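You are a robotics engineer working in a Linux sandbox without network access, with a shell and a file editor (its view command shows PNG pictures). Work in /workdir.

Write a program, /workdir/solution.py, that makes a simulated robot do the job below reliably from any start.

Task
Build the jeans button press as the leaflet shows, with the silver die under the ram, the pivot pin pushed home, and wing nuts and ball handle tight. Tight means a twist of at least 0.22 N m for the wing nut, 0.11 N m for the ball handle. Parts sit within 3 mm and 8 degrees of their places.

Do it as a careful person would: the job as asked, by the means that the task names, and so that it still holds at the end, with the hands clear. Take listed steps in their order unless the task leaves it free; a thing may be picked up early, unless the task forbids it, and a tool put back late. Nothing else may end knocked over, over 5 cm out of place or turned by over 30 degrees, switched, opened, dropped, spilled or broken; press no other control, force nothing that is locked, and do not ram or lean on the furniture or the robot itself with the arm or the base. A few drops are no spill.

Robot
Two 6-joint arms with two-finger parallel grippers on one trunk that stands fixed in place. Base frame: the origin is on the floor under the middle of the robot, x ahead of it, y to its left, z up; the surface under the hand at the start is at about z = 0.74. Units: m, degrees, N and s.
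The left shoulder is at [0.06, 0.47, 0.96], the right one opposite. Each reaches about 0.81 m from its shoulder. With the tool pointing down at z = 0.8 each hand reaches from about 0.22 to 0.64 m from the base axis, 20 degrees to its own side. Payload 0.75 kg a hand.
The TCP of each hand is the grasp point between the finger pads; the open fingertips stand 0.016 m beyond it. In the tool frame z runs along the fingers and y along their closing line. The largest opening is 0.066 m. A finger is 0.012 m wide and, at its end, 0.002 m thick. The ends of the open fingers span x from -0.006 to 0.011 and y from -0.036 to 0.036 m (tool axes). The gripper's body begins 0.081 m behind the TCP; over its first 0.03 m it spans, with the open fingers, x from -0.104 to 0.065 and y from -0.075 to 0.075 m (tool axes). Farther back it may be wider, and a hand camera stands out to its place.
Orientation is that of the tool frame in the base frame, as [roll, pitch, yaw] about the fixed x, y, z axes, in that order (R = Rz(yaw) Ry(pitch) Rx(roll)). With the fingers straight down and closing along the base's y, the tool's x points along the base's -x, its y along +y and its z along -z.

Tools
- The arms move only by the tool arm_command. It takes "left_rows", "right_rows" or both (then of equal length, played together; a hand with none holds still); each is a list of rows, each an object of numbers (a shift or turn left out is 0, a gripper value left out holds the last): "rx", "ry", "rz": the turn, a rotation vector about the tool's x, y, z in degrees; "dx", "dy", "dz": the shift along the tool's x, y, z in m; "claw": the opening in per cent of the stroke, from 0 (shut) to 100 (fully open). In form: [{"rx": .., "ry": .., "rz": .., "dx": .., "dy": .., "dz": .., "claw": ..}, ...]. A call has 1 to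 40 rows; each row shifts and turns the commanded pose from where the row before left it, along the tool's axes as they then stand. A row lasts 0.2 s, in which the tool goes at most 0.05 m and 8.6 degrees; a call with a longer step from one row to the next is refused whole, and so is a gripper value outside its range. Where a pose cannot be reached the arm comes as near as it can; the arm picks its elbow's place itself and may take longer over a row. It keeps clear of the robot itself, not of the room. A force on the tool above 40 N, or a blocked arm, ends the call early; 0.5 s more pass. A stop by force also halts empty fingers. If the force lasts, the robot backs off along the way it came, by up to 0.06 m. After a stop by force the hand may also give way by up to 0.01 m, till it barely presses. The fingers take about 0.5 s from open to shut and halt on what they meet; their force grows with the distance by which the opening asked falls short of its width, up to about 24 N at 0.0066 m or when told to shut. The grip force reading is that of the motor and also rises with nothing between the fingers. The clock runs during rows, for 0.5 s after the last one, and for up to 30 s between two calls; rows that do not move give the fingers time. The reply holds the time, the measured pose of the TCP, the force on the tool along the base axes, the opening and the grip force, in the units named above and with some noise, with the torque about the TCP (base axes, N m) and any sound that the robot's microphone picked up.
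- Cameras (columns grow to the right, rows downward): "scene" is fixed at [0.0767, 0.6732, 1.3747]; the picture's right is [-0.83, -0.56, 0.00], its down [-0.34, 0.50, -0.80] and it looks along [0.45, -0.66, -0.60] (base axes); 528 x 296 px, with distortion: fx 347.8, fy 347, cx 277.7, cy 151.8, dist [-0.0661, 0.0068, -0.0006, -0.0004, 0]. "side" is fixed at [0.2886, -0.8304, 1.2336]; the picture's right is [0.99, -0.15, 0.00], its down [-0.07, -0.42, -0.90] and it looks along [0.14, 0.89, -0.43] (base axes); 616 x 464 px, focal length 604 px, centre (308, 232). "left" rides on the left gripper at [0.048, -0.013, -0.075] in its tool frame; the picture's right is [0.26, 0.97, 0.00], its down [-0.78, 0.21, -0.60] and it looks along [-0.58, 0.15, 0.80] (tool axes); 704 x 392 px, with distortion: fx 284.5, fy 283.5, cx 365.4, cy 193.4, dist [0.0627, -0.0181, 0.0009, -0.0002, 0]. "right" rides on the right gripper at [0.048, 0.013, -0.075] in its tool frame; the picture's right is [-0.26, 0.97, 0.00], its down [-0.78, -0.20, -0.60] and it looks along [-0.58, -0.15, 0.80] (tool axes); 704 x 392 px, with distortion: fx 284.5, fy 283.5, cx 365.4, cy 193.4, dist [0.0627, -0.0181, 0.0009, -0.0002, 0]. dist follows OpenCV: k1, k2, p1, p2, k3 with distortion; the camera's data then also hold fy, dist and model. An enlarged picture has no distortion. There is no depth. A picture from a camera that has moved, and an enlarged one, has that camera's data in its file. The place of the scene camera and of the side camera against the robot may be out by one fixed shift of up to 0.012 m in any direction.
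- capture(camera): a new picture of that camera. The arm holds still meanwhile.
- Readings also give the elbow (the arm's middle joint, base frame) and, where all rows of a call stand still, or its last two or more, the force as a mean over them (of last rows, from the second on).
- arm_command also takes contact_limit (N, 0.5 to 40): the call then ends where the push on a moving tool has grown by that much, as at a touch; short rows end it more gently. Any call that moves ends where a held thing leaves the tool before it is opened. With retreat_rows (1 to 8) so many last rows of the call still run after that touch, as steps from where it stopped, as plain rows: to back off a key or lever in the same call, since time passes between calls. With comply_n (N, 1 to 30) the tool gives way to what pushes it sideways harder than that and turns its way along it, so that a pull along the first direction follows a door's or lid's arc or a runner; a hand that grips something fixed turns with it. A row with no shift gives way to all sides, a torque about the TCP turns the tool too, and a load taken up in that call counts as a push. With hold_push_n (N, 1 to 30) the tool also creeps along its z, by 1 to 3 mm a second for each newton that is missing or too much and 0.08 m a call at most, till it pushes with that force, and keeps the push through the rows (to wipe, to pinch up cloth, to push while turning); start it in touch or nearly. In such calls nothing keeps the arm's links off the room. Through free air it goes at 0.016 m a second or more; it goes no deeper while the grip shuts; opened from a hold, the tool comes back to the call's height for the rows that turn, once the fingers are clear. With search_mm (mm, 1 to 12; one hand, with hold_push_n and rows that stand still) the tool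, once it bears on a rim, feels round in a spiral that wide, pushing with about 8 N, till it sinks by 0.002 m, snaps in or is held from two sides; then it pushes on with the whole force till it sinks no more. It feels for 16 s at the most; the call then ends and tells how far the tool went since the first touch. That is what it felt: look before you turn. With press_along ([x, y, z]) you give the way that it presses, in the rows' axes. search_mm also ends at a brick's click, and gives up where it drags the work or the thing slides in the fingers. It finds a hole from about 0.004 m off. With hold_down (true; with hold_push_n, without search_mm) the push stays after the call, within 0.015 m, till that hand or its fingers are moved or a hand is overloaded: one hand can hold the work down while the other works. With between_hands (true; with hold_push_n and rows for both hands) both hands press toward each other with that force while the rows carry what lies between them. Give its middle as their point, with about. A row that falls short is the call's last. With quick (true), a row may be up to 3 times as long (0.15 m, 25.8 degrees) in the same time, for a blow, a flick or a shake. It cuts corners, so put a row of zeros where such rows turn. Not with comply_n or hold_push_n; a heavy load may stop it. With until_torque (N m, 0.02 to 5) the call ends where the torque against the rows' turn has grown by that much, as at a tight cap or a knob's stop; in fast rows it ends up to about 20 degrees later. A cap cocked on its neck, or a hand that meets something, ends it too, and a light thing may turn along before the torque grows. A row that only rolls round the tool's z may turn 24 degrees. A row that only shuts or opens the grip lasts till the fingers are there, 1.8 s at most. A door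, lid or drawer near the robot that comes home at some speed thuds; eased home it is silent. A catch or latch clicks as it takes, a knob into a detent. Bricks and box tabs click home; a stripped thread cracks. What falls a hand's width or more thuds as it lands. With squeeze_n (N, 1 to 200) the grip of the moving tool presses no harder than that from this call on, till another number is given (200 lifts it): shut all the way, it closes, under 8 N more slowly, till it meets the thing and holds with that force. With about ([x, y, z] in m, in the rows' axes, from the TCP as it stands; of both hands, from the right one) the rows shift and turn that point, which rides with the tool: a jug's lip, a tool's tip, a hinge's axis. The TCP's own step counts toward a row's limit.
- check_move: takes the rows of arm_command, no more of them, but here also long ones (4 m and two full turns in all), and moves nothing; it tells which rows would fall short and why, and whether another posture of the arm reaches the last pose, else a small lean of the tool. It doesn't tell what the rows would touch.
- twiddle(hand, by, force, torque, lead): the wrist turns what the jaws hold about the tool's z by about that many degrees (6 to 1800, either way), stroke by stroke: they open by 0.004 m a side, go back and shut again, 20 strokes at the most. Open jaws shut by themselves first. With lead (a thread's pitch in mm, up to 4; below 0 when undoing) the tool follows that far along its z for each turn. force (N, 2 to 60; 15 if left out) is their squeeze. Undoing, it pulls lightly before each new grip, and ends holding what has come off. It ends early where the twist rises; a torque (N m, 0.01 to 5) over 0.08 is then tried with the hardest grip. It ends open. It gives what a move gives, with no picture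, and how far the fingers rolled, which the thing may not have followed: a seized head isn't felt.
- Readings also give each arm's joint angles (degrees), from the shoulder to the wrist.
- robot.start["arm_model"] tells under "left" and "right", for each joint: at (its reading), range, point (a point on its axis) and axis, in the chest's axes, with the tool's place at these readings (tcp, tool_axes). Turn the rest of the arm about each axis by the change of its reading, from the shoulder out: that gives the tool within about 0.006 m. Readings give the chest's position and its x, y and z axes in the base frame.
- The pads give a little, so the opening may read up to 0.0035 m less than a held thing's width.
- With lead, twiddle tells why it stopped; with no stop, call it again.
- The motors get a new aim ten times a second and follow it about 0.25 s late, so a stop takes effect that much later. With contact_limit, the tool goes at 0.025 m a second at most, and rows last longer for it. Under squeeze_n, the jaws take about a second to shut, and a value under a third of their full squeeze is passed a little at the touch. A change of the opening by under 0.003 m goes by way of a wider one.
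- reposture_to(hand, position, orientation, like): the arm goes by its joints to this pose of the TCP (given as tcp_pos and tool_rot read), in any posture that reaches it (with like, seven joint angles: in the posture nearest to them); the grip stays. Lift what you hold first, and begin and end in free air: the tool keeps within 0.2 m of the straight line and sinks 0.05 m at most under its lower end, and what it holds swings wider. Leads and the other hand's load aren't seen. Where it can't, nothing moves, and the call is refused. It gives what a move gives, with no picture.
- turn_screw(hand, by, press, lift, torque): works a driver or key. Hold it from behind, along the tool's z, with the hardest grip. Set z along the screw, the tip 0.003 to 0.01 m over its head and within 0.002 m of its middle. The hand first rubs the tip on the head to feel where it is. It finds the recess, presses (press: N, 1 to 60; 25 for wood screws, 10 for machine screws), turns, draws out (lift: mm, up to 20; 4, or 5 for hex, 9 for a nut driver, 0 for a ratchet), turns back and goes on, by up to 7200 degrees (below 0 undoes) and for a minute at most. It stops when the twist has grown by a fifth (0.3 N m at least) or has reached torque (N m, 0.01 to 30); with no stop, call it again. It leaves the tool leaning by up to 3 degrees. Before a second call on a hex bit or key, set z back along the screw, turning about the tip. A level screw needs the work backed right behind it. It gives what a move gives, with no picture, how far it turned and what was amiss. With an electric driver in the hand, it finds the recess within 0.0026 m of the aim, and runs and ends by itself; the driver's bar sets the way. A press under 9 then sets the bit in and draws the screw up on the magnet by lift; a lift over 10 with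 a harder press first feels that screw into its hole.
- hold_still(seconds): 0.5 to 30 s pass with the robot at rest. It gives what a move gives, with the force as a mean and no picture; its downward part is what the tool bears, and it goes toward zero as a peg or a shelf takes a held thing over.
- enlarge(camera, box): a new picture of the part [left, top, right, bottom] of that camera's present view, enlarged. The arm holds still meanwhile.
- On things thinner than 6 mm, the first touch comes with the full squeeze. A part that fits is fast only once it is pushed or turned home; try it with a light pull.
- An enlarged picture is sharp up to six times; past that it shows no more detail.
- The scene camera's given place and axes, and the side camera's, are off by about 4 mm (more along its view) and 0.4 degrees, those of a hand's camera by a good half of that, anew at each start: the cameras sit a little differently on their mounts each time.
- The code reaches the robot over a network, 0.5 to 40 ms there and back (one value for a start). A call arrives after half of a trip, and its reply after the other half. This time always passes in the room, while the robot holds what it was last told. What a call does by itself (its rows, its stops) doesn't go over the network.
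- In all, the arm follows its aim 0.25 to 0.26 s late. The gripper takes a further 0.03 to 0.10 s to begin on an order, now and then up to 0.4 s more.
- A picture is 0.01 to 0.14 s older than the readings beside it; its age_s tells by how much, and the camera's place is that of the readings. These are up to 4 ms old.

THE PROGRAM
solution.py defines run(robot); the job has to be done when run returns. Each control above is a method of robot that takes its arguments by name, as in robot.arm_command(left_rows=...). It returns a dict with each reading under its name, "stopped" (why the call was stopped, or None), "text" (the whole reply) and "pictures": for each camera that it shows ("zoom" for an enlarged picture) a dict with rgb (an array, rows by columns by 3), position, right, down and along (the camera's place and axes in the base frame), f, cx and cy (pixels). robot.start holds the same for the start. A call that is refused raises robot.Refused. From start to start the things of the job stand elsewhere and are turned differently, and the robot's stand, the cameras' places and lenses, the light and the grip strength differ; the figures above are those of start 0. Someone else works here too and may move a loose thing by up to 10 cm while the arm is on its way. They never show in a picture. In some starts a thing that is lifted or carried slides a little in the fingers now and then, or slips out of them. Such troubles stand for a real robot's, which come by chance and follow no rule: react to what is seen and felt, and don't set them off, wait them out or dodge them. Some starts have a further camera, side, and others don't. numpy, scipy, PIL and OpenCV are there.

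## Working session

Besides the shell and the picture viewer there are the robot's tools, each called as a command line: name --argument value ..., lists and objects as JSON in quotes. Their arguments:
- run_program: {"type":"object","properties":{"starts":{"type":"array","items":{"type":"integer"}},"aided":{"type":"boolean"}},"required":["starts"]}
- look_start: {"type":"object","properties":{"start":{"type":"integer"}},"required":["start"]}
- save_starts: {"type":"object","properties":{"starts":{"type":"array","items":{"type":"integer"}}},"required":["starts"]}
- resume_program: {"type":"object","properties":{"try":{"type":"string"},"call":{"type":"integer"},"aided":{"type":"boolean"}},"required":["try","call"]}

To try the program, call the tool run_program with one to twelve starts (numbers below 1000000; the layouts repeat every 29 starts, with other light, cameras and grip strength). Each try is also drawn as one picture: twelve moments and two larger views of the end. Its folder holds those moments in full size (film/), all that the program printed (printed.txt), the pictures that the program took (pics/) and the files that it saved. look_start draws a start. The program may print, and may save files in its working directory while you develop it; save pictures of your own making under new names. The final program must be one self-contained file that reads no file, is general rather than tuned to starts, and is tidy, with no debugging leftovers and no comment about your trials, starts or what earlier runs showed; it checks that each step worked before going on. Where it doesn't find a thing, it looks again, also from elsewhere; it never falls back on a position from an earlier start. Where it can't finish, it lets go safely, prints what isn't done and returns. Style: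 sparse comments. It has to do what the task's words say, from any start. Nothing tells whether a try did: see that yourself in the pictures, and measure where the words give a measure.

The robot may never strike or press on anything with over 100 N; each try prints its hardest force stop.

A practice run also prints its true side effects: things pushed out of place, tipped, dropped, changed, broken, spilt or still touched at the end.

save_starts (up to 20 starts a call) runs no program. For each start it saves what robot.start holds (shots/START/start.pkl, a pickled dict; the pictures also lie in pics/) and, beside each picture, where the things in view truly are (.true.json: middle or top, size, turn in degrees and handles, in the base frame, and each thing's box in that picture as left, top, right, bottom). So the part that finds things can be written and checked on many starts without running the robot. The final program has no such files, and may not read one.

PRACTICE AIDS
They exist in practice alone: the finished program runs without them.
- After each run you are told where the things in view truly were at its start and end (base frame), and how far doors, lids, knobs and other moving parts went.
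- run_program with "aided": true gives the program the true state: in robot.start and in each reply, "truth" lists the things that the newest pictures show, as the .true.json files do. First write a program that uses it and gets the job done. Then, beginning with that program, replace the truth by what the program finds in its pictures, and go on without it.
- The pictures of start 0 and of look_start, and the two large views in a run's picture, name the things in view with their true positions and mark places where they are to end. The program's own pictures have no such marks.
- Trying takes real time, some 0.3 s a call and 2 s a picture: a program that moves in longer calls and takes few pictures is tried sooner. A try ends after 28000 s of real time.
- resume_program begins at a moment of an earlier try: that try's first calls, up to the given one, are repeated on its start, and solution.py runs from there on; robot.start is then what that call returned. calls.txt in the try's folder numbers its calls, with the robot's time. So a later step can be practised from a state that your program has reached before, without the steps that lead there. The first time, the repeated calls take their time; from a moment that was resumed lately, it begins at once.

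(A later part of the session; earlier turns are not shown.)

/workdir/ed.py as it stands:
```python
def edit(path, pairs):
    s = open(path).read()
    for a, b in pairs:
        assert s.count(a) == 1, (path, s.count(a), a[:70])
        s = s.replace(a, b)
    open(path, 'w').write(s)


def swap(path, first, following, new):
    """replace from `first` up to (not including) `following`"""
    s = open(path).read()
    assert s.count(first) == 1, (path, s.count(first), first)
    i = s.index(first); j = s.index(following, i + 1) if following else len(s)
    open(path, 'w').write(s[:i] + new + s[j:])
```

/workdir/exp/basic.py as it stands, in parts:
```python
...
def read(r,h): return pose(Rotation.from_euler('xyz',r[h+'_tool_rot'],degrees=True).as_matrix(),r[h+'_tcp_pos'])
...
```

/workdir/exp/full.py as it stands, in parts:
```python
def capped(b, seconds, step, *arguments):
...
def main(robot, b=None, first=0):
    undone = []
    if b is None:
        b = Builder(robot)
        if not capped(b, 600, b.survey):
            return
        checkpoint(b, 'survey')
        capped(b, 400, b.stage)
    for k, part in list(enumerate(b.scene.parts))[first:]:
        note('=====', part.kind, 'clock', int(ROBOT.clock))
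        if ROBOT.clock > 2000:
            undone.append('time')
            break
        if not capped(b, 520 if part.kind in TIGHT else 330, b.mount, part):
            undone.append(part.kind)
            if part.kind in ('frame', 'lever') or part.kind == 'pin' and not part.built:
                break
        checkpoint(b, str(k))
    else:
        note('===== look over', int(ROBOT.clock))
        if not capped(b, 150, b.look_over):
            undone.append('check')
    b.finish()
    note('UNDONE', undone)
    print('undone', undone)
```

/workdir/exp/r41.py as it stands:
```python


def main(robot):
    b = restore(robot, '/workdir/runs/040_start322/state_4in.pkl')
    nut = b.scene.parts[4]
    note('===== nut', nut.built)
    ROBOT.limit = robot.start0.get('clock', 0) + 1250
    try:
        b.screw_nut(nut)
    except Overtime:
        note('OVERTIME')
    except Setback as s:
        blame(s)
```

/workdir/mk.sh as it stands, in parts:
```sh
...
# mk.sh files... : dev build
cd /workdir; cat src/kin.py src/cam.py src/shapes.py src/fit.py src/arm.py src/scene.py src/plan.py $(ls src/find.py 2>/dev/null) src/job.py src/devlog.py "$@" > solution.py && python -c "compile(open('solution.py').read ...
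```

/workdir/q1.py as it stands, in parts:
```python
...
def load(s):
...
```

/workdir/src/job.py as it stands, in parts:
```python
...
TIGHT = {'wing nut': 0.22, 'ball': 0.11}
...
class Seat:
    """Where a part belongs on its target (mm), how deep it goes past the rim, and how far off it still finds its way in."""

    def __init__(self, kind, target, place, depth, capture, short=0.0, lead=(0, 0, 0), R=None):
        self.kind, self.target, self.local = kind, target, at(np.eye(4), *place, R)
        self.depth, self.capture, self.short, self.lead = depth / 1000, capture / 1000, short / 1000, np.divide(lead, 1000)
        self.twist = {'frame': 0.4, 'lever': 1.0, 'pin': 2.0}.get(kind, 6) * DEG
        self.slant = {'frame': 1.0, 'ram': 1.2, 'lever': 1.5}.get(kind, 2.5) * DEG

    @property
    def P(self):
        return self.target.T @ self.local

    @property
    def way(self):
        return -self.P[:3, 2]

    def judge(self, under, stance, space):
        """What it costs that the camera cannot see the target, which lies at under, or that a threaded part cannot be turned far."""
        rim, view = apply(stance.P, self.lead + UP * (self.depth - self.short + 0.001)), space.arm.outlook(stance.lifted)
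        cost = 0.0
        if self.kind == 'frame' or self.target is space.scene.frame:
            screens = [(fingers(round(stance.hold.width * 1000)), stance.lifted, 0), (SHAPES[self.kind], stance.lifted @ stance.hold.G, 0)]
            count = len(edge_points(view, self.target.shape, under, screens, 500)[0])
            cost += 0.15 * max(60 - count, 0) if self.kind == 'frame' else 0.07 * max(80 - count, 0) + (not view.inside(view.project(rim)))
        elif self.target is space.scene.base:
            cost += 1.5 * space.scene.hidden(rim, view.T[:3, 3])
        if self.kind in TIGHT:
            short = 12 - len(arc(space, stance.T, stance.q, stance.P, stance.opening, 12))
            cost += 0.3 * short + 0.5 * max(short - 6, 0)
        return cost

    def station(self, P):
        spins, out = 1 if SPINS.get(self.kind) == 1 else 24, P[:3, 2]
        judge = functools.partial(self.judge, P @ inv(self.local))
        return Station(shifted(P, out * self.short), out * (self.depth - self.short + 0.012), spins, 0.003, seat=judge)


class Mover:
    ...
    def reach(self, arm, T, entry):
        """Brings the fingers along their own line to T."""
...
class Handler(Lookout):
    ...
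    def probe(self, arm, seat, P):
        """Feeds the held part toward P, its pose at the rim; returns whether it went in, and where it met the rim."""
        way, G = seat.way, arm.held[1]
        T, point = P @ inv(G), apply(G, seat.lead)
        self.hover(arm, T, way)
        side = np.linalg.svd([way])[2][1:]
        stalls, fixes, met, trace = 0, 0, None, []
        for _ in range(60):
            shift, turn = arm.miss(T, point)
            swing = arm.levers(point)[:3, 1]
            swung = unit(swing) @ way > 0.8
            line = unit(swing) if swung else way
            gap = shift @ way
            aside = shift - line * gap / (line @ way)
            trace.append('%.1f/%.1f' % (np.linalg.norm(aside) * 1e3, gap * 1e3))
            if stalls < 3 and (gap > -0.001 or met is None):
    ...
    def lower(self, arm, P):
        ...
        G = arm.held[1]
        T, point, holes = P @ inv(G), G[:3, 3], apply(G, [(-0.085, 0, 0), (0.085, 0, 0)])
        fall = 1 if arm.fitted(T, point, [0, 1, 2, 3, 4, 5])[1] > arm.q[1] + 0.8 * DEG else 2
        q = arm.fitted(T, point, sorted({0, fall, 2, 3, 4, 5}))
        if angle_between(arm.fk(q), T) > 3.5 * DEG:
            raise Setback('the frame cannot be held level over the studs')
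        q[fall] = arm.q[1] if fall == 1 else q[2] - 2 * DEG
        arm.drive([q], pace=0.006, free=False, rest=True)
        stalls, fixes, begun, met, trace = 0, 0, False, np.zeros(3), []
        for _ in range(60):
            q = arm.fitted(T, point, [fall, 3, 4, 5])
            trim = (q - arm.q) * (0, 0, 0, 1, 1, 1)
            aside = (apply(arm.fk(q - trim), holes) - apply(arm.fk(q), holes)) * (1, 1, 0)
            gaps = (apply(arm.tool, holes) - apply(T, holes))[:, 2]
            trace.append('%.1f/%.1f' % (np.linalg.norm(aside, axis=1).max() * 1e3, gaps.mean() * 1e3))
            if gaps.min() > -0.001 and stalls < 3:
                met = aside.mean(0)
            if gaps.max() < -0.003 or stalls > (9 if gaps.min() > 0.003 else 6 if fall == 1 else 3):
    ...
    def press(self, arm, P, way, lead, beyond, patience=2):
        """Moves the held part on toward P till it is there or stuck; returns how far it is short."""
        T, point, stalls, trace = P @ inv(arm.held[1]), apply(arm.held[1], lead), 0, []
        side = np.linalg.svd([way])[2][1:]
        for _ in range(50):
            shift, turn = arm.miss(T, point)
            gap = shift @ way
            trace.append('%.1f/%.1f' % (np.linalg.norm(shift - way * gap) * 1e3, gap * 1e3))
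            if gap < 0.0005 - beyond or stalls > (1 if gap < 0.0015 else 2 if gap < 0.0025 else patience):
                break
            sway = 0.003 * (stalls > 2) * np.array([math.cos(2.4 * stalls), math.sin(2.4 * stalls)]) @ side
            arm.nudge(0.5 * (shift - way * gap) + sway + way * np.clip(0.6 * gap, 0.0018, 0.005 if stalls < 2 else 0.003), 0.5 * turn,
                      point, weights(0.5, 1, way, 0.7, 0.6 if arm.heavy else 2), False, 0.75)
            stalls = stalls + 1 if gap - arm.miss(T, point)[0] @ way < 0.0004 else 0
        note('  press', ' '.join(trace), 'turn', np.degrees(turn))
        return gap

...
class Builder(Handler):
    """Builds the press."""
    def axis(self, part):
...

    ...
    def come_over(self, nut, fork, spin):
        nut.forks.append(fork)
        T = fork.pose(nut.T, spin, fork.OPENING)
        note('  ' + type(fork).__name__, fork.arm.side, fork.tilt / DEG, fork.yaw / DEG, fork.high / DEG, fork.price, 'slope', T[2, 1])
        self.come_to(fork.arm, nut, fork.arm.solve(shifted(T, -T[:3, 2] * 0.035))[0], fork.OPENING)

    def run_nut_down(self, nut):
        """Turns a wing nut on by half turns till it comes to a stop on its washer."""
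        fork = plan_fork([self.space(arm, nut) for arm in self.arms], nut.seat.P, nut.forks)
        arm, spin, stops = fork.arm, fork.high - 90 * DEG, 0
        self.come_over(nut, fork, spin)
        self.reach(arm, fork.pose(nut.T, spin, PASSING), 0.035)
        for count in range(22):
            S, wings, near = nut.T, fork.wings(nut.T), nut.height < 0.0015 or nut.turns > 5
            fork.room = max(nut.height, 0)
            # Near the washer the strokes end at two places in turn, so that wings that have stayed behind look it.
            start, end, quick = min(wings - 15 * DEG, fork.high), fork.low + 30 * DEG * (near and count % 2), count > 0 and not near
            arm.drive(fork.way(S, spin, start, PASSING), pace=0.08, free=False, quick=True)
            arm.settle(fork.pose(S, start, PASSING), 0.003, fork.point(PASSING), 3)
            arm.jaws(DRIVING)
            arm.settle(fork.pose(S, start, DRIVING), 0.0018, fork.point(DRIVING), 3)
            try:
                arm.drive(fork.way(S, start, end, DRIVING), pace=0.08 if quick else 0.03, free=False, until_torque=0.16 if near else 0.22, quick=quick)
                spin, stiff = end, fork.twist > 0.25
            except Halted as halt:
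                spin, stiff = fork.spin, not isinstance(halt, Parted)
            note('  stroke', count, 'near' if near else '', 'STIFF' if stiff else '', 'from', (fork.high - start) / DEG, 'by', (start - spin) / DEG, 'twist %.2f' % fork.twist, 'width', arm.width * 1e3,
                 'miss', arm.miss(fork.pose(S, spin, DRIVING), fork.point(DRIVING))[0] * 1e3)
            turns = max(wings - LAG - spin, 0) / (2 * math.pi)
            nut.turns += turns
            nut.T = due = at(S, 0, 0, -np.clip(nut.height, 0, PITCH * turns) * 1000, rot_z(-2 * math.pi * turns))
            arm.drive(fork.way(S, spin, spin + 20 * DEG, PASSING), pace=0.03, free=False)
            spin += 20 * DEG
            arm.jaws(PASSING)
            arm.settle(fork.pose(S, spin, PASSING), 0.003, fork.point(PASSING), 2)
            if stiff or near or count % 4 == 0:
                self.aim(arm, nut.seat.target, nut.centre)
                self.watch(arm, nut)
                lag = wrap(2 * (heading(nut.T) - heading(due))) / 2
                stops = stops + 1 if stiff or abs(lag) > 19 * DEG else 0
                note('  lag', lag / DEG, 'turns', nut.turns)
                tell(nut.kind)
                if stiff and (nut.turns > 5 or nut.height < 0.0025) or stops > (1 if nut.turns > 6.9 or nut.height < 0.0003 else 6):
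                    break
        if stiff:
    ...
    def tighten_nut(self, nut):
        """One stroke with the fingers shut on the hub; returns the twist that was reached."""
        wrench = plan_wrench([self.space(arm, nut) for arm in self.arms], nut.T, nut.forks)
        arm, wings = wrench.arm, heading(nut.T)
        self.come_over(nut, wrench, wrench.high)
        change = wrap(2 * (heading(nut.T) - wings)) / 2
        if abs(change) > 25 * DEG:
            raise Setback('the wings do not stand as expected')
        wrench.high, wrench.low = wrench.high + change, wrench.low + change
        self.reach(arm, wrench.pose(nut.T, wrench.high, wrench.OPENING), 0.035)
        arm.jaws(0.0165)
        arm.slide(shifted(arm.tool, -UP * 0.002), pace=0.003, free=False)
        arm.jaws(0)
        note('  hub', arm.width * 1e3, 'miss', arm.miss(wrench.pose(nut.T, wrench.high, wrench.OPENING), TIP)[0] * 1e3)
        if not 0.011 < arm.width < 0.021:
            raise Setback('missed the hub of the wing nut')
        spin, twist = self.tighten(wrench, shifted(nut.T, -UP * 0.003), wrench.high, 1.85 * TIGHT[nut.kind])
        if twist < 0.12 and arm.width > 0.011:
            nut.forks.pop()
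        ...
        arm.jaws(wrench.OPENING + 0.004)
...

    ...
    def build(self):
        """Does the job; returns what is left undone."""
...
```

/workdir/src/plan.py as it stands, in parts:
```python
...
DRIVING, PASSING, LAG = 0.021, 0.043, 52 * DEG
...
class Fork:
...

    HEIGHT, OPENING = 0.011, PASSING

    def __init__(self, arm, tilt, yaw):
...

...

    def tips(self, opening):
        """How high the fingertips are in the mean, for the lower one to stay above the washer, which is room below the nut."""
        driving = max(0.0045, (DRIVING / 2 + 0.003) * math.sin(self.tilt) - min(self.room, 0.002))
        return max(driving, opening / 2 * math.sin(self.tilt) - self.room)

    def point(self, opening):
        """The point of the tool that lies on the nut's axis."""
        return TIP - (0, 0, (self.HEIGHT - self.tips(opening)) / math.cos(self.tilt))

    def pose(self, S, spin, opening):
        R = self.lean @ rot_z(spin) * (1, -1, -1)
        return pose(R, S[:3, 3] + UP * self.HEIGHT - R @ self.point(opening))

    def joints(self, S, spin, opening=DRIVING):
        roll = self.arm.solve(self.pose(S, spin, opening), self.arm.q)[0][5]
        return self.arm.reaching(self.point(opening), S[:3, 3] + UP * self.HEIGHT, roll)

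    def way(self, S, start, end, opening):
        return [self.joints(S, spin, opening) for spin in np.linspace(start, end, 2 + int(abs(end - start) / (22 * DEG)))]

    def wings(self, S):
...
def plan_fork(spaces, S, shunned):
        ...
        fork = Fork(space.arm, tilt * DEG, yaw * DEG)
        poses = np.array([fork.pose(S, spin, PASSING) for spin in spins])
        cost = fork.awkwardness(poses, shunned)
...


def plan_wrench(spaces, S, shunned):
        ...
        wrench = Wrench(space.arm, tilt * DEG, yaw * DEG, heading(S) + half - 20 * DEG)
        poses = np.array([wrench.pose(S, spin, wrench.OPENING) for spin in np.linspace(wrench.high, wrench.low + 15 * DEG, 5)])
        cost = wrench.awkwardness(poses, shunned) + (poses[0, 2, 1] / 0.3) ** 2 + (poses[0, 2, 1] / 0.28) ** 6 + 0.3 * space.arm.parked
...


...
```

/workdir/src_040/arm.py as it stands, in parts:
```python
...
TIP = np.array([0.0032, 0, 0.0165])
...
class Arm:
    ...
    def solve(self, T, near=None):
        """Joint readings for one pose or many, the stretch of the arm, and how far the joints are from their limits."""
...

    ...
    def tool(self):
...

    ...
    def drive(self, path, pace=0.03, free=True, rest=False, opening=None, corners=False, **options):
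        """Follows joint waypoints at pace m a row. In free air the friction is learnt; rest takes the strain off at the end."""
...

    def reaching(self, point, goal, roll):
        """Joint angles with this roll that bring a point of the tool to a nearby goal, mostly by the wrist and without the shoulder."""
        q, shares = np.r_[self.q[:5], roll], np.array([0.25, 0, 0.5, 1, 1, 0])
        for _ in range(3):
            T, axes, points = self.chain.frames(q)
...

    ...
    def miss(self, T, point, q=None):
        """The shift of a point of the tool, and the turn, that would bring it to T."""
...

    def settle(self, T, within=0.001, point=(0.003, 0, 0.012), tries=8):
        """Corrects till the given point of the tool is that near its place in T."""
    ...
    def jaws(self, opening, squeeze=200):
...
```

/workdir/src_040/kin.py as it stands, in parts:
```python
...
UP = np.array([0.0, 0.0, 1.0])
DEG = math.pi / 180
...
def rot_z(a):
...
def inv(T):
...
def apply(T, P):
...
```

```bash
cd /workdir && cat > tmp/e42.py <<'EOF'
from ed import edit
edit('src/arm.py', [
('''    def reaching(self, point, goal, roll):
        """Joint angles with this roll that bring a point of the tool to a nearby goal, mostly by the wrist and without the shoulder."""
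        q, shares = np.r_[self.q[:5], roll], np.array([0.25, 0, 0.5, 1, 1, 0])
''', '''    def reaching(self, point, goal, roll, elbow):
        """Joint angles with this roll that bring a point of the tool to a nearby goal, mostly by the wrist and without the shoulder."""
        q, shares = np.r_[self.q[:5], roll], np.array([0.25, 0, elbow, 1, 1, 0])
'''),
])
edit('src/plan.py', [
('''    HEIGHT, OPENING = 0.011, PASSING
''', '''    HEIGHT, OPENING, DODGE = 0.01, PASSING, 0.007
'''),
('''    def tips(self, opening):
        """How high the fingertips are in the mean, for the lower one to stay above the washer, which is room below the nut."""
        driving = max(0.0045, (DRIVING / 2 + 0.003) * math.sin(self.tilt) - min(self.room, 0.002))
        return max(driving, opening / 2 * math.sin(self.tilt) - self.room)

    def point(self, opening):
        """The point of the tool that lies on the nut's axis."""
        return TIP - (0, 0, (self.HEIGHT - self.tips(opening)) / math.cos(self.tilt))

    def pose(self, S, spin, opening):
        R = self.lean @ rot_z(spin) * (1, -1, -1)
        return pose(R, S[:3, 3] + UP * self.HEIGHT - R @ self.point(opening))

    def joints(self, S, spin, opening=DRIVING):
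        roll = self.arm.solve(self.pose(S, spin, opening), self.arm.q)[0][5]
        return self.arm.reaching(self.point(opening), S[:3, 3] + UP * self.HEIGHT, roll)

    def way(self, S, start, end, opening):
        return [self.joints(S, spin, opening) for spin in np.linspace(start, end, 2 + int(abs(end - start) / (22 * DEG)))]
''', '''    @property
    def tips(self):
        """How high the fingertips are in the mean, for the lower one to stay above the washer, which is room below the nut."""
        slope = math.sin(self.tilt)
        return max(0.006, (DRIVING / 2 + 0.003) * slope, (PASSING / 2 - self.DODGE * slope) * slope - 0.0007 - self.room)

    @property
    def point(self):
        """The point of the tool that lies on the nut's axis."""
        return TIP - (0, 0, (self.HEIGHT - self.tips) / math.cos(self.tilt))

    def pose(self, S, spin):
        R = self.lean @ rot_z(spin) * (1, -1, -1)
        return pose(R, S[:3, 3] + UP * self.HEIGHT - R @ self.point)

    def joints(self, S, spin, passing=False):
        """The tool stays as deep as it is. Passing, it dodges to the upper side while one finger is low."""
        T, arm = self.pose(S, spin), self.arm
        goal = apply(T, self.point) - T[:3, 2] * (arm.miss(T, self.point)[0] @ T[:3, 2])
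        dodge = self.DODGE * T[2, 1] ** 2 / math.sin(self.tilt) * (passing and self.room < 0.003)
        return arm.reaching(self.point, goal - dodge * self.lean @ rot_z(self.yaw)[:, 0], arm.solve(T, arm.q)[0][5], 0)

    def way(self, S, start, end, passing=False):
        spins = np.linspace(start, end, 2 + int(abs(end - start) / (22 * DEG)))
        return [self.joints(S, spin, passing and spin != end) for spin in spins]
'''),
('''    def tips(self, opening):
        across, along = np.abs(self.lean @ rot_z(self.high))[2, :2]
        return 0.005 * across + max(0.0025, 0.009 * along + 0.001, (opening / 2 + 0.002) * along - 0.001)
''', '''    @property
    def tips(self):
        across, along = np.abs(self.lean @ rot_z(self.high))[2, :2]
        return 0.005 * across + max(0.0025, 0.009 * along + 0.001, (self.OPENING / 2 + 0.002) * along - 0.001)

    def joints(self, S, spin):
        return self.arm.reaching(self.point, S[:3, 3] + UP * self.HEIGHT, self.arm.solve(self.pose(S, spin), self.arm.q)[0][5], 0.5)
'''),
('''fork.pose(S, spin, PASSING) for spin in spins''', '''fork.pose(S, spin) for spin in spins'''),
('''wrench.pose(S, spin, wrench.OPENING) for spin''', '''wrench.pose(S, spin) for spin'''),
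])
edit('src/job.py', [
('''        T = fork.pose(nut.T, spin, fork.OPENING)
''', '''        T = fork.pose(nut.T, spin)
'''),
('''        self.reach(arm, fork.pose(nut.T, spin, PASSING), 0.035)
''', '''        fork.room = max(nut.height, 0)
        self.reach(arm, fork.pose(nut.T, spin), 0.035)
'''),
('''            arm.drive(fork.way(S, spin, start, PASSING), pace=0.08, free=False, quick=True)
            arm.settle(fork.pose(S, start, PASSING), 0.003, fork.point(PASSING), 3)
            arm.jaws(DRIVING)
            arm.settle(fork.pose(S, start, DRIVING), 0.0018, fork.point(DRIVING), 3)
''', '''            arm.drive(fork.way(S, spin, start, True), pace=0.08, free=False, quick=True)
            arm.settle(fork.pose(S, start), 0.0018, fork.point, 5)
            arm.jaws(DRIVING)
'''),
('''fork.way(S, start, end, DRIVING)''', '''fork.way(S, start, end)'''),
('''arm.miss(fork.pose(S, spin, DRIVING), fork.point(DRIVING))[0] * 1e3)
''', '''arm.miss(fork.pose(S, spin), fork.point)[0] * 1e3, 'tilt', math.degrees(math.acos(-arm.tool[2, 2])))
            strayed = np.linalg.norm(arm.miss(fork.pose(S, spin), fork.point)[0]) > 0.005
'''),
('''            arm.drive(fork.way(S, spin, spin + 20 * DEG, PASSING), pace=0.03, free=False)
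            spin += 20 * DEG
            arm.jaws(PASSING)
            arm.settle(fork.pose(S, spin, PASSING), 0.003, fork.point(PASSING), 2)
            if stiff or near or count % 4 == 0:
''', '''            arm.drive(fork.way(S, spin, spin + 20 * DEG), pace=0.03, free=False)
            spin += 20 * DEG
            arm.jaws(PASSING)
            if stiff or near or strayed or count % 4 == 0:
'''),
('''wrench.pose(nut.T, wrench.high, wrench.OPENING), 0.035)''', '''wrench.pose(nut.T, wrench.high), 0.035)'''),
('''arm.miss(wrench.pose(nut.T, wrench.high, wrench.OPENING), TIP)''', '''arm.miss(wrench.pose(nut.T, wrench.high), TIP)'''),
])
EOF
python tmp/e42.py && grep -n "OPENING\|PASSING\|DRIVING" src/job.py | cut -c1-150; ./mk.sh exp/r41.py; export OMP_NUM_THREADS=1; python mock.py 3; grep -E "stroke|Fork|Wrench" tmp/mock_3.txt | sed -n 14,34p | cut -c1-140; python - <<'EOF'
import pickle,numpy as np,os
for p in ('runs/038_start18/state_survey.pkl','tmp/survey_18.pkl','runs/040_start337/state_survey.pkl'):
    if os.path.exists(p):
        S=pickle.load(open(p,'rb')); print(p,np.round(S['parts'][9]['T'][:3,2:],3).T.tolist())
EOF
```

```text
792:        self.come_to(fork.arm, nut, fork.arm.solve(shifted(T, -T[:3, 2] * 0.035))[0], fork.OPENING)
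808:            arm.jaws(DRIVING)
822:            arm.jaws(PASSING)
856:        arm.jaws(wrench.OPENING + 0.004)
START 3 left [] calls 845 pics 175 clock 1230 cpu 57
[255]   stroke 12 near STIFF from 0 by 56.5 twist 0.42 width 21 miss [-0.1 -0.3 -1. ] tilt 20.4
[262]   Wrench left 12 105 126 0.57 slope -0.0729
[313]   Fork right 33 240 -50 3.99 slope 0.186
[325]   stroke 0   from 52.5 by 178 twist 0.00 width 21 miss [ 0.4 -0.4 -0.1] tilt 31.7
[333]   stroke 1   from 13 by 217 twist 0.00 width 21 miss [ 0.5 -0.2 -0.3] tilt 31.7
[338]   stroke 2   from 13 by 217 twist 0.00 width 21 miss [ 0.6  0.  -0.7] tilt 31.6
[343]   stroke 3   from 13 by 217 twist 0.00 width 21 miss [ 0.8  0.2 -1. ] tilt 31.5
[348]   stroke 4   from 13 by 217 twist 0.00 width 21 miss [ 0.9  0.4 -1.4] tilt 31.5
[357]   stroke 5   from 13 by 217 twist 0.00 width 21 miss [ 0.5 -0.4 -0.1] tilt 32.2
[362]   stroke 6   from 13 by 217 twist 0.00 width 21 miss [ 0.6 -0.1 -0.5] tilt 32.1
[367]   stroke 7   from 13 by 217 twist 0.00 width 21 miss [ 0.7  0.1 -0.8] tilt 32
[372]   stroke 8   from 13 by 217 twist 0.00 width 21 miss [ 0.8  0.3 -1.2] tilt 32
[380]   stroke 9 near  from 13 by 187 twist 0.00 width 21 miss [ 0.8  0.2 -1.1] tilt 32.2
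[389]   stroke 10 near  from 0 by 230 twist 0.00 width 21 miss [ 0.7  0.1 -0.9] tilt 31.8
[397]   stroke 11 near STIFF from 13 by 56.3 twist 0.38 width 21 miss [ 0.3  0.4 -0.7] tilt 33.4
[404]   Wrench right 30 255 273 3.9 slope -0.152
[760]   stroke 0.317  by 300 twist 0.00 drag 0.08 miss [-0.  0. -0.]
[768]   stroke 1.15  by 300 twist 0.00 drag 0.04 miss [-0.  0. -0.]
[776]   stroke 1.98  by 300 twist 0.00 drag 0.03 miss [-0.  0. -0.]
[783]   stroke 2.82  by 300 twist 0.00 drag 0.03 miss [-0. -0. -0.]
[790]   stroke 3.65  by 300 twist 0.00 drag 0.03 miss [-0. -0. -0.]
tmp/survey_18.pkl [[0.001, -0.001, -1.0], [0.714, 0.145, 0.771]]
runs/040_start337/state_survey.pkl [[-0.001, 0.002, 1.0], [0.705, 0.144, 0.746]]
```

```bash
cd /workdir && python - <<'EOF'
from ed import edit
edit('src/job.py', [
("        stalls, fixes, met, trace = 0, 0, None, []\n", "        stalls, fixes, met = 0, 0, None\n        trace = []\n"),
("        stalls, fixes, begun, met, trace = 0, 0, False, np.zeros(3), []\n", "        stalls, fixes, begun, met = 0, 0, False, np.zeros(3)\n        trace = []\n"),
("        T, point, stalls, trace = P @ inv(arm.held[1]), apply(arm.held[1], lead), 0, []\n", "        T, point, stalls = P @ inv(arm.held[1]), apply(arm.held[1], lead), 0\n        trace = []\n"),
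])
EOF
cat > strip.py <<'EOF'
"""builds the final file from src/: python strip.py [out]"""
import ast, sys, re
DEBUG = {'note', 'stash', 'tell', 'blame', 'checkpoint'}
text = ''.join(open(f'src/{n}.py').read() for n in 'kin cam shapes fit arm scene plan find job run'.split())
drop = set()
for node in ast.walk(ast.parse(text)):
    if isinstance(node, (ast.Expr, ast.Assign, ast.AugAssign)):
        if any(isinstance(n, ast.Name) and n.id in DEBUG | {'trace'} for n in ast.walk(node)):
            drop |= set(range(node.lineno, node.end_lineno + 1))
text = ''.join(l for k, l in enumerate(text.splitlines(True), 1) if k not in drop)
tree = ast.parse(text)
for f in ast.walk(tree):
    if isinstance(f, ast.FunctionDef):
        st = {n.id for n in ast.walk(f) if isinstance(n, ast.Name) and isinstance(n.ctx, ast.Store)} | {a.arg for a in f.args.args}
        ld = {n.id for n in ast.walk(f) if isinstance(n, ast.Name) and isinstance(n.ctx, ast.Load)}
        if st - ld - {'_', 'self'}: print('unused in', f.name, st - ld - {'_', 'self'})
names = [n.name for n in ast.walk(tree) if isinstance(n, (ast.FunctionDef, ast.ClassDef))] + [t.id for n in tree.body if isinstance(n, ast.Assign) for x in n.targets for t in ast.walk(x) if isinstance(t, ast.Name)]
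names += [a.asname or a.name for n in tree.body if isinstance(n, (ast.Import, ast.ImportFrom)) for a in n.names]
names += [n.attr for n in ast.walk(tree) if isinstance(n, ast.Attribute) and isinstance(n.ctx, ast.Store)]
print('named once:', sorted({n for n in names if len(re.findall(r'\b%s\b' % n, text)) < 2 and n not in ('run', '__init__')}))
print(len(text.splitlines()), 'lines, longest', max(map(len, text.splitlines())))
open(sys.argv[1] if sys.argv[1:] else 'tmp/final.py', 'w').write(text)
EOF
cat > src/run.py <<'EOF'


def run(robot):
    undone = Builder(robot).build()
    print('not done: ' + ', '.join(undone) if undone else 'The press is built.')
EOF
python strip.py; sed -n 1,30p src/kin.py; ./mk.sh exp/r41.py
```

```text
unused in verify {'count'}
unused in threaded {'count'}
named once: ['on_level']
2988 lines, longest 163
import contextlib
import copy
import functools
import itertools
import math

import numpy as np
import cv2
from scipy.optimize import linprog
from scipy.spatial import ConvexHull, cKDTree
from scipy.spatial.transform import Rotation

UP = np.array([0.0, 0.0, 1.0])
DEG = math.pi / 180
BOARD_Z, TABLE_Z, GRID = 0.746, 0.740, 0.02
STROKE = 0.066


def unit(v):
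    v = np.asarray(v, float)
    return v / max(np.linalg.norm(v), 1e-12)


def rot(v):
    return cv2.Rodrigues(np.asarray(v, float))[0]


def rotvec(R):
    return Rotation.from_matrix(R).as_rotvec()
```

resume_program --try "040_start322" --call 469 --aided true

```text
start 322: the program ran to its end; ended at 1035 s after 209 calls; force stops 0; side effects: none; picture: runs/042_start322/film.png
truly, at the start (base frame, m): press frame middle [0.547, -0.111, 0.831], turned 170.0 degrees; washer middle [0.322, 0.225, 0.755], turned -90.0 degrees; washer middle [0.322, 0.175, 0.755], turned -90.0 degrees; button die middle [0.595, 0.118, 0.759], turned -76.0 degrees; rivet die middle [0.293, 0.295, 0.759], turned 71.0 degrees; eyelet die middle [0.554, 0.432, 0.759], turned -85.0 degrees; return spring middle [0.274, 0.176, 0.759], turned 129.0 degrees; press ram middle [0.415, 0.302, 0.789], turned 3.0 degrees; press lever middle [0.384, 0.128, 0.756], turned -90.0 degrees; pivot pin middle [0.378, -0.06, 0.754], turned -90.0 degrees; wing nut middle [0.285, -0.044, 0.755], turned 63.0 degrees; wing nut middle [0.496, -0.262, 0.749], turned 80.0 degrees; ball handle middle [0.285, -0.123, 0.763], turned 103.0 degrees; press base middle [0.479, 0.13, 0.765], turned -90.0 degrees; grey project board middle [0.482, 0.13, 0.758], turned -90.0 degrees
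truly, at the end (base frame, m): press frame middle [0.493, 0.13, 0.851], turned -91.0 degrees; washer middle [0.494, 0.214, 0.777], turned -61.0 degrees; washer middle [0.492, 0.044, 0.777], turned 165.0 degrees; button die middle [0.595, 0.118, 0.759], turned -76.0 degrees; rivet die middle [0.293, 0.295, 0.759], turned 71.0 degrees; eyelet die middle [0.554, 0.432, 0.759], turned -85.0 degrees; return spring middle [0.274, 0.176, 0.759], turned 129.0 degrees; press ram middle [0.415, 0.302, 0.789], turned 3.0 degrees; press lever middle [0.384, 0.128, 0.756], turned -90.0 degrees; pivot pin middle [0.378, -0.06, 0.754], turned -90.0 degrees; wing nut middle [0.494, 0.214, 0.787], turned 77.0 degrees; wing nut middle [0.492, 0.044, 0.787], turned -102.0 degrees; ball handle middle [0.285, -0.123, 0.763], turned 103.0 degrees; press base middle [0.48, 0.134, 0.765], turned -91.0 degrees; grey project board middle [0.482, 0.13, 0.758], turned -90.0 degrees; button press leaflet middle [0.822, 0.084, 0.873], turned -87.0 degrees
```

```bash
cd /workdir; cat runs/042_start322/notes.txt | grep -v "stops so far" | grep -E "stroke|lag|Fork|Wrench|twists|hub|SETB|TRUE wing nut \[ ?8|OVERT" | sed 's/  */ /g; s/\[ /[/g; s/ \]/]/g' | cut -c1-150
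```

```text
[469] Fork right 33 240 -50 3.95 slope 0.186
[484] stroke 0 from 53.5 by 177 twist 0.04 width 21.6 miss [2.5 -4.2 -4.2] tilt 31.8
[489] lag -2.85 turns 0.588
[489] TRUE wing nut [84.8 1.6 27.] yaw 40 tilt 0 | base [479. 131. 765.] -91
[493] stroke 1 from 15.8 by 214 twist 0.04 width 21.5 miss [-0.2 -2.4 -2.5] tilt 33
[499] stroke 2 from 13 by 217 twist 0.06 width 21.3 miss [0.4 -2.5 -2.9] tilt 33.5
[505] stroke 3 from 13 by 217 twist 0.07 width 21.5 miss [-0.3 -1.9 -2.5] tilt 34.1
[511] stroke 4 from 13 by 217 twist 0.06 width 21.1 miss [2.2 -3.6 -2.4] tilt 34.6
[516] lag 9.78 turns 2.58
[516] TRUE wing nut [85. 0. 25.] yaw 52 tilt 0 | base [481. 132. 765.] -90
[520] stroke 5 from 3.22 by 227 twist 0.04 width 20.3 miss [-6.8 5.3 -5.6] tilt 33
[525] lag 62.6 turns 3.11
[525] TRUE wing nut [84.8 0.6 25.] yaw -74 tilt 0 | base [478. 133. 765.] -91
[530] stroke 6 from 130 by 99.6 twist 0.05 width 21.7 miss [2.5 -4.9 -4.7] tilt 35.1
[535] lag -4.05 turns 3.28
[535] TRUE wing nut [84.8 0.6 25.] yaw 219 tilt 0 | base [478. 133. 765.] -91
[539] stroke 7 from 17.1 by 213 twist 0.11 width 21.5 miss [0.8 -2. -4.] tilt 35.1
[545] stroke 8 from 13 by 217 twist 0.06 width 21.1 miss [1.6 -2.4 -4.2] tilt 32.8
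[550] lag -3.75 turns 4.27
[550] TRUE wing nut [84.8 0.6 24.] yaw 219 tilt 0 | base [478. 133. 765.] -91
[554] stroke 9 from 16.8 by 213 twist 0.01 width 20.9 miss [3.1 -4.1 -3.6] tilt 34.2
[559] lag -3.73 turns 4.76
[559] TRUE wing nut [84.8 0.6 23.] yaw 39 tilt 0 | base [478. 133. 765.] -91
[564] stroke 10 from 16.7 by 213 twist 0.00 width 20.9 miss [5.2 -3.3 -0.9] tilt 34.7
[569] lag 21.9 turns 5.25
[569] TRUE wing nut [85.2 -0.6 23.] yaw 243 tilt 0 | base [482. 132. 765.] -89
[574] stroke 11 near from 0 by 200 twist 0.06 width 20.8 miss [-6.9 5.5 -6.7] tilt 33.2
[579] lag 39.3 turns 5.73
[579] TRUE wing nut [85.2 -0.6 23.] yaw 110 tilt 0 | base [482. 132. 765.] -89
[584] stroke 12 near from 124 by 106 twist 0.09 width 20.5 miss [4.8 -3.9 -2.2] tilt 34.2
[589] lag 9.58 turns 5.92
[589] TRUE wing nut [85.2 -0.6 22.] yaw 51 tilt 0 | base [482. 132. 765.] -89
[593] stroke 13 near from 3.42 by 197 twist 0.11 width 21.1 miss [-8.6 12.7 0.8] tilt 33.8
[598] lag 45.3 turns 6.36
[598] TRUE wing nut [85.2 -0.6 22.] yaw -64 tilt 0 | base [482. 136. 765.] -89
[603] stroke 14 near from 118 by 112 twist 0.04 width 20.5 miss [4.8 -4.5 -1.4] tilt 33
[608] lag 13.3 turns 6.57
[608] TRUE wing nut [85.2 -0.6 22.] yaw 235 tilt 0 | base [482. 136. 765.] -89
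[613] stroke 15 near from 0 by 200 twist 0.06 width 21.2 miss [4.7 -1.7 1.3] tilt 33.1
[618] lag 0.969 turns 7.02
[618] TRUE wing nut [85.2 -0.6 22.] yaw 72 tilt 0 | base [482. 136. 765.] -89
[624] stroke 16 near from 0 by 230 twist 0.02 width 20.9 miss [-1.7 -1.6 -10.1] tilt 33.8
[629] lag -28.2 turns 7.61
[629] TRUE wing nut [85. 0. 21.] yaw 13 tilt 0 | base [480. 134. 765.] -90
[633] stroke 17 near STIFF from 41.2 by 39.4 twist 0.06 width 22 miss [-1.8 0.6 -0.1] tilt 35.4
[641] lag -2.89 turns 7.62
[641] TRUE wing nut [85. 0. 21.] yaw 9 tilt 0 | base [480. 134. 765.] -90
[642] Wrench right 33 255 -102 4.16 slope -0.033
[661] hub 12.9 miss [0.3 -1.7 0.3]
[674] twists 0.08 0.17 0.19 0.18 0.22 0.22 0.25 0.35 0.38 0.41 0.36 0.41 0.43 width 14 miss [-0.8 -1.9 -3.7]
[678] TRUE wing nut [84.8 0.6 21.] yaw -11 tilt 0 | base [480. 134. 765.] -91
```

```bash
cd /workdir && for s in 1 9 4 3 15; do echo "== $s"; grep -E "plan (pin|lever|ram|spring|silver)" tmp/mock_$s.txt | sed 's/\[[0-9]*\] plan //' | cut -c1-100; done; for r in 320 328 323 337; do echo "== old $r"; grep -E "plan (pin|lever|ram|spring|silver)" runs/040_start$r/notes.txt | sed 's/\[[0-9]*\] plan //' | cut -c1-100 | head -7; done; grep -n "on_level" src/*.py
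```

```text
== 1
silver die left ((0, 0, 19.5), (0, 1, 0)) 50 1 1.81 True
spring left ((0, 0, 17), (0, 1, 0)) 50 1 1.39 True
ram left ((0, 0, 80), (0, 1, 0)) 50 1 1.88 True
lever right ((10, 0, 12), (0, 1, 0)) 40 1 4.95 True
pin right ((0, 0, 41), (0, 1, 0)) 90 1 1.09 True
== 9
silver die left ((0, 0, 19.5), (0, 1, 0)) 50 1 1.75 True
spring left ((0, 0, 17), (0, 1, 0)) 50 1 1.07 True
ram left ((0, 0, 80), (0, 1, 0)) 50 1 1.88 True
lever right ((10, 0, 12), (0, 1, 0)) 40 1 6.1 True
pin right ((0, 0, 41), (0, 1, 0)) 90 1 0.98 True
== 4
silver die right ((0, 0, 19.5), (0, 1, 0)) 50 1 1.48 True
spring right ((0, 0, 17), (0, 1, 0)) 30 1 0.794 True
ram left ((0, 0, 80), (0, 1, 0)) 60 1 5.01 True
lever right ((10, 0, 12), (0, 1, 0)) 10 1 1.12 True
pin right ((0, 0, 41), (0, 1, 0)) 90 1 0.827 True
== 3
silver die left ((0, 0, 19.5), (0, 1, 0)) 50 -1 2.94 True
spring left ((0, 0, 17), (0, 1, 0)) 10 1 0.117 True
ram left ((0, 0, 80), (0, 1, 0)) 10 1 1.18 True
lever left ((10, 0, 12), (0, 1, 0)) -10 1 0.27 True
pin right ((0, 0, 41), (0, 1, 0)) 90 1 1.34 True
== 15
silver die left ((0, 0, 19.5), (0, 1, 0)) 40 -1 2.1 True
spring left ((0, 0, 17), (0, 1, 0)) 10 1 0.116 True
ram left ((0, 0, 80), (0, 1, 0)) 20 1 1.19 True
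lever left ((10, 0, 12), (0, 1, 0)) -10 1 0.299 True
pin right ((0, 0, 41), (0, 1, 0)) 90 1 1.44 True
== old 320
silver die left ((0, 0, 19.5), (0, 1, 0)) 50 1 1.86 True
spring left ((0, 0, 17), (0, 1, 0)) 50 1 1.66 True
ram left ((0, 0, 80), (0, 1, 0)) 50 1 2.02 True
lever right ((10, 0, 12), (0, 1, 0)) 50 1 1.1 True
pin right ((0, 0, 41), (0, 1, 0)) 90 -1 1.04 True
pin right ((0, 0, 41), (0, 1, 0)) 90 1 1.25 True
== old 328
silver die left ((0, 0, 19.5), (0, 1, 0)) 50 1 1.71 True
spring left ((0, 0, 17), (0, 1, 0)) 50 1 1.1 True
ram left ((0, 0, 80), (0, 1, 0)) 50 1 2.06 True
lever right ((10, 0, 12), (0, 1, 0)) 40 1 2.78 True
pin right ((0, 0, 41), (0, 1, 0)) 90 -1 1.14 True
== old 323
silver die right ((0, 0, 19.5), (0, 1, 0)) 50 -1 1.68 True
spring right ((0, 0, 17), (0, 1, 0)) 40 1 0.808 True
ram left ((0, 0, 80), (0, 1, 0)) 80 -1 5.45 True
lever right ((10, 0, 12), (0, 1, 0)) 20 1 0.384 True
pin right ((0, 0, 41), (0, 1, 0)) 90 -1 1.14 True
== old 337
silver die left ((0, 0, 19.5), (0, 1, 0)) 50 1 1.5 True
spring right ((0, 0, 17), (0, 1, 0)) 50 1 1.14 True
ram left ((0, 0, 80), (0, 1, 0)) 50 1 1.97 True
lever right ((10, 0, 12), (0, 1, 0)) 50 1 2.13 True
lever right ((10, 0, 12), (0, 1, 0)) 50 -1 2.8 True
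lever right ((10, 0, 12), (0, 1, 0)) 50 -1 5.3 True
lever left ((10, 0, 12), (0, 1, 0)) -70 -1 1.78 True
src/cam.py:46:    def on_level(self, px, z):
```

```bash
cd /workdir && sed -n 40,56p src/cam.py && python - <<'EOF'
import re
from ed import edit
s=open('src/cam.py').read()
m=re.search(r'    def on_level\(self, px, z\):\n(?:        .*\n)+\n', s); print(m.group(0))
open('src/cam.py','w').write(s.replace(m.group(0),''))
edit('exp/full.py',[("ROBOT.clock > 2000","ROBOT.clock > 2300"),("520 if part.kind in TIGHT else 330","650 if part.kind in TIGHT else 420"),("capped(b, 150, b.look_over)","capped(b, 250, b.look_over)")])
EOF
python strip.py; ./mk.sh exp/full.py; rm -rf src_043; cp -r src src_043
```

```text
        d = (np.asarray(px, float) - self.c) / self.f
        n = d
        for _ in range(8 if self.dist.any() else 0):
            n = n + d - self._warp(n)
        return np.concatenate([n, np.ones_like(n[..., :1])], -1)

    def on_level(self, px, z):
        d = self.normalised(px) @ self.T[:3, :3].T
        return self.T[:3, 3] + d * ((z - self.T[2, 3]) / np.minimum(d[..., 2:], -1e-6))

    def inside(self, px, margin=0):
        return ((px[..., 0] >= margin) & (px[..., 0] <= self.w - 1 - margin)
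                & (px[..., 1] >= margin) & (px[..., 1] <= self.h - 1 - margin))


def blur(img, sigma):
    return cv2.GaussianBlur(img.astype(np.float32), (0, 0), sigma)
    def on_level(self, px, z):
        d = self.normalised(px) @ self.T[:3, :3].T
        return self.T[:3, 3] + d * ((z - self.T[2, 3]) / np.minimum(d[..., 2:], -1e-6))


unused in verify {'count'}
unused in threaded {'count'}
named once: []
2984 lines, longest 163
```

```bash
cd /workdir && grep -n "normalised" src/*.py | cut -c1-120; python -c "
s=open('solution.py').read(); compile(s,'s','exec'); print(len(s), 'truth' in s.split('import pickle as _pk')[0])"; df -h /workdir | tail -1; du -sh runs | tail -1
```

```text
src/cam.py:39:    def normalised(self, px):
src/cam.py:98:    n = np.cross(view.normalised(p), view.normalised(p + t))
src/cam.py:136:    ray = view.normalised(p) @ T[:3, :3].T
src/cam.py:142:    rays, across = view.normalised(p[good]), across[good]
163825 False
/dev/vda        252G  8.8G   73G  11% /
7.2G	runs
```

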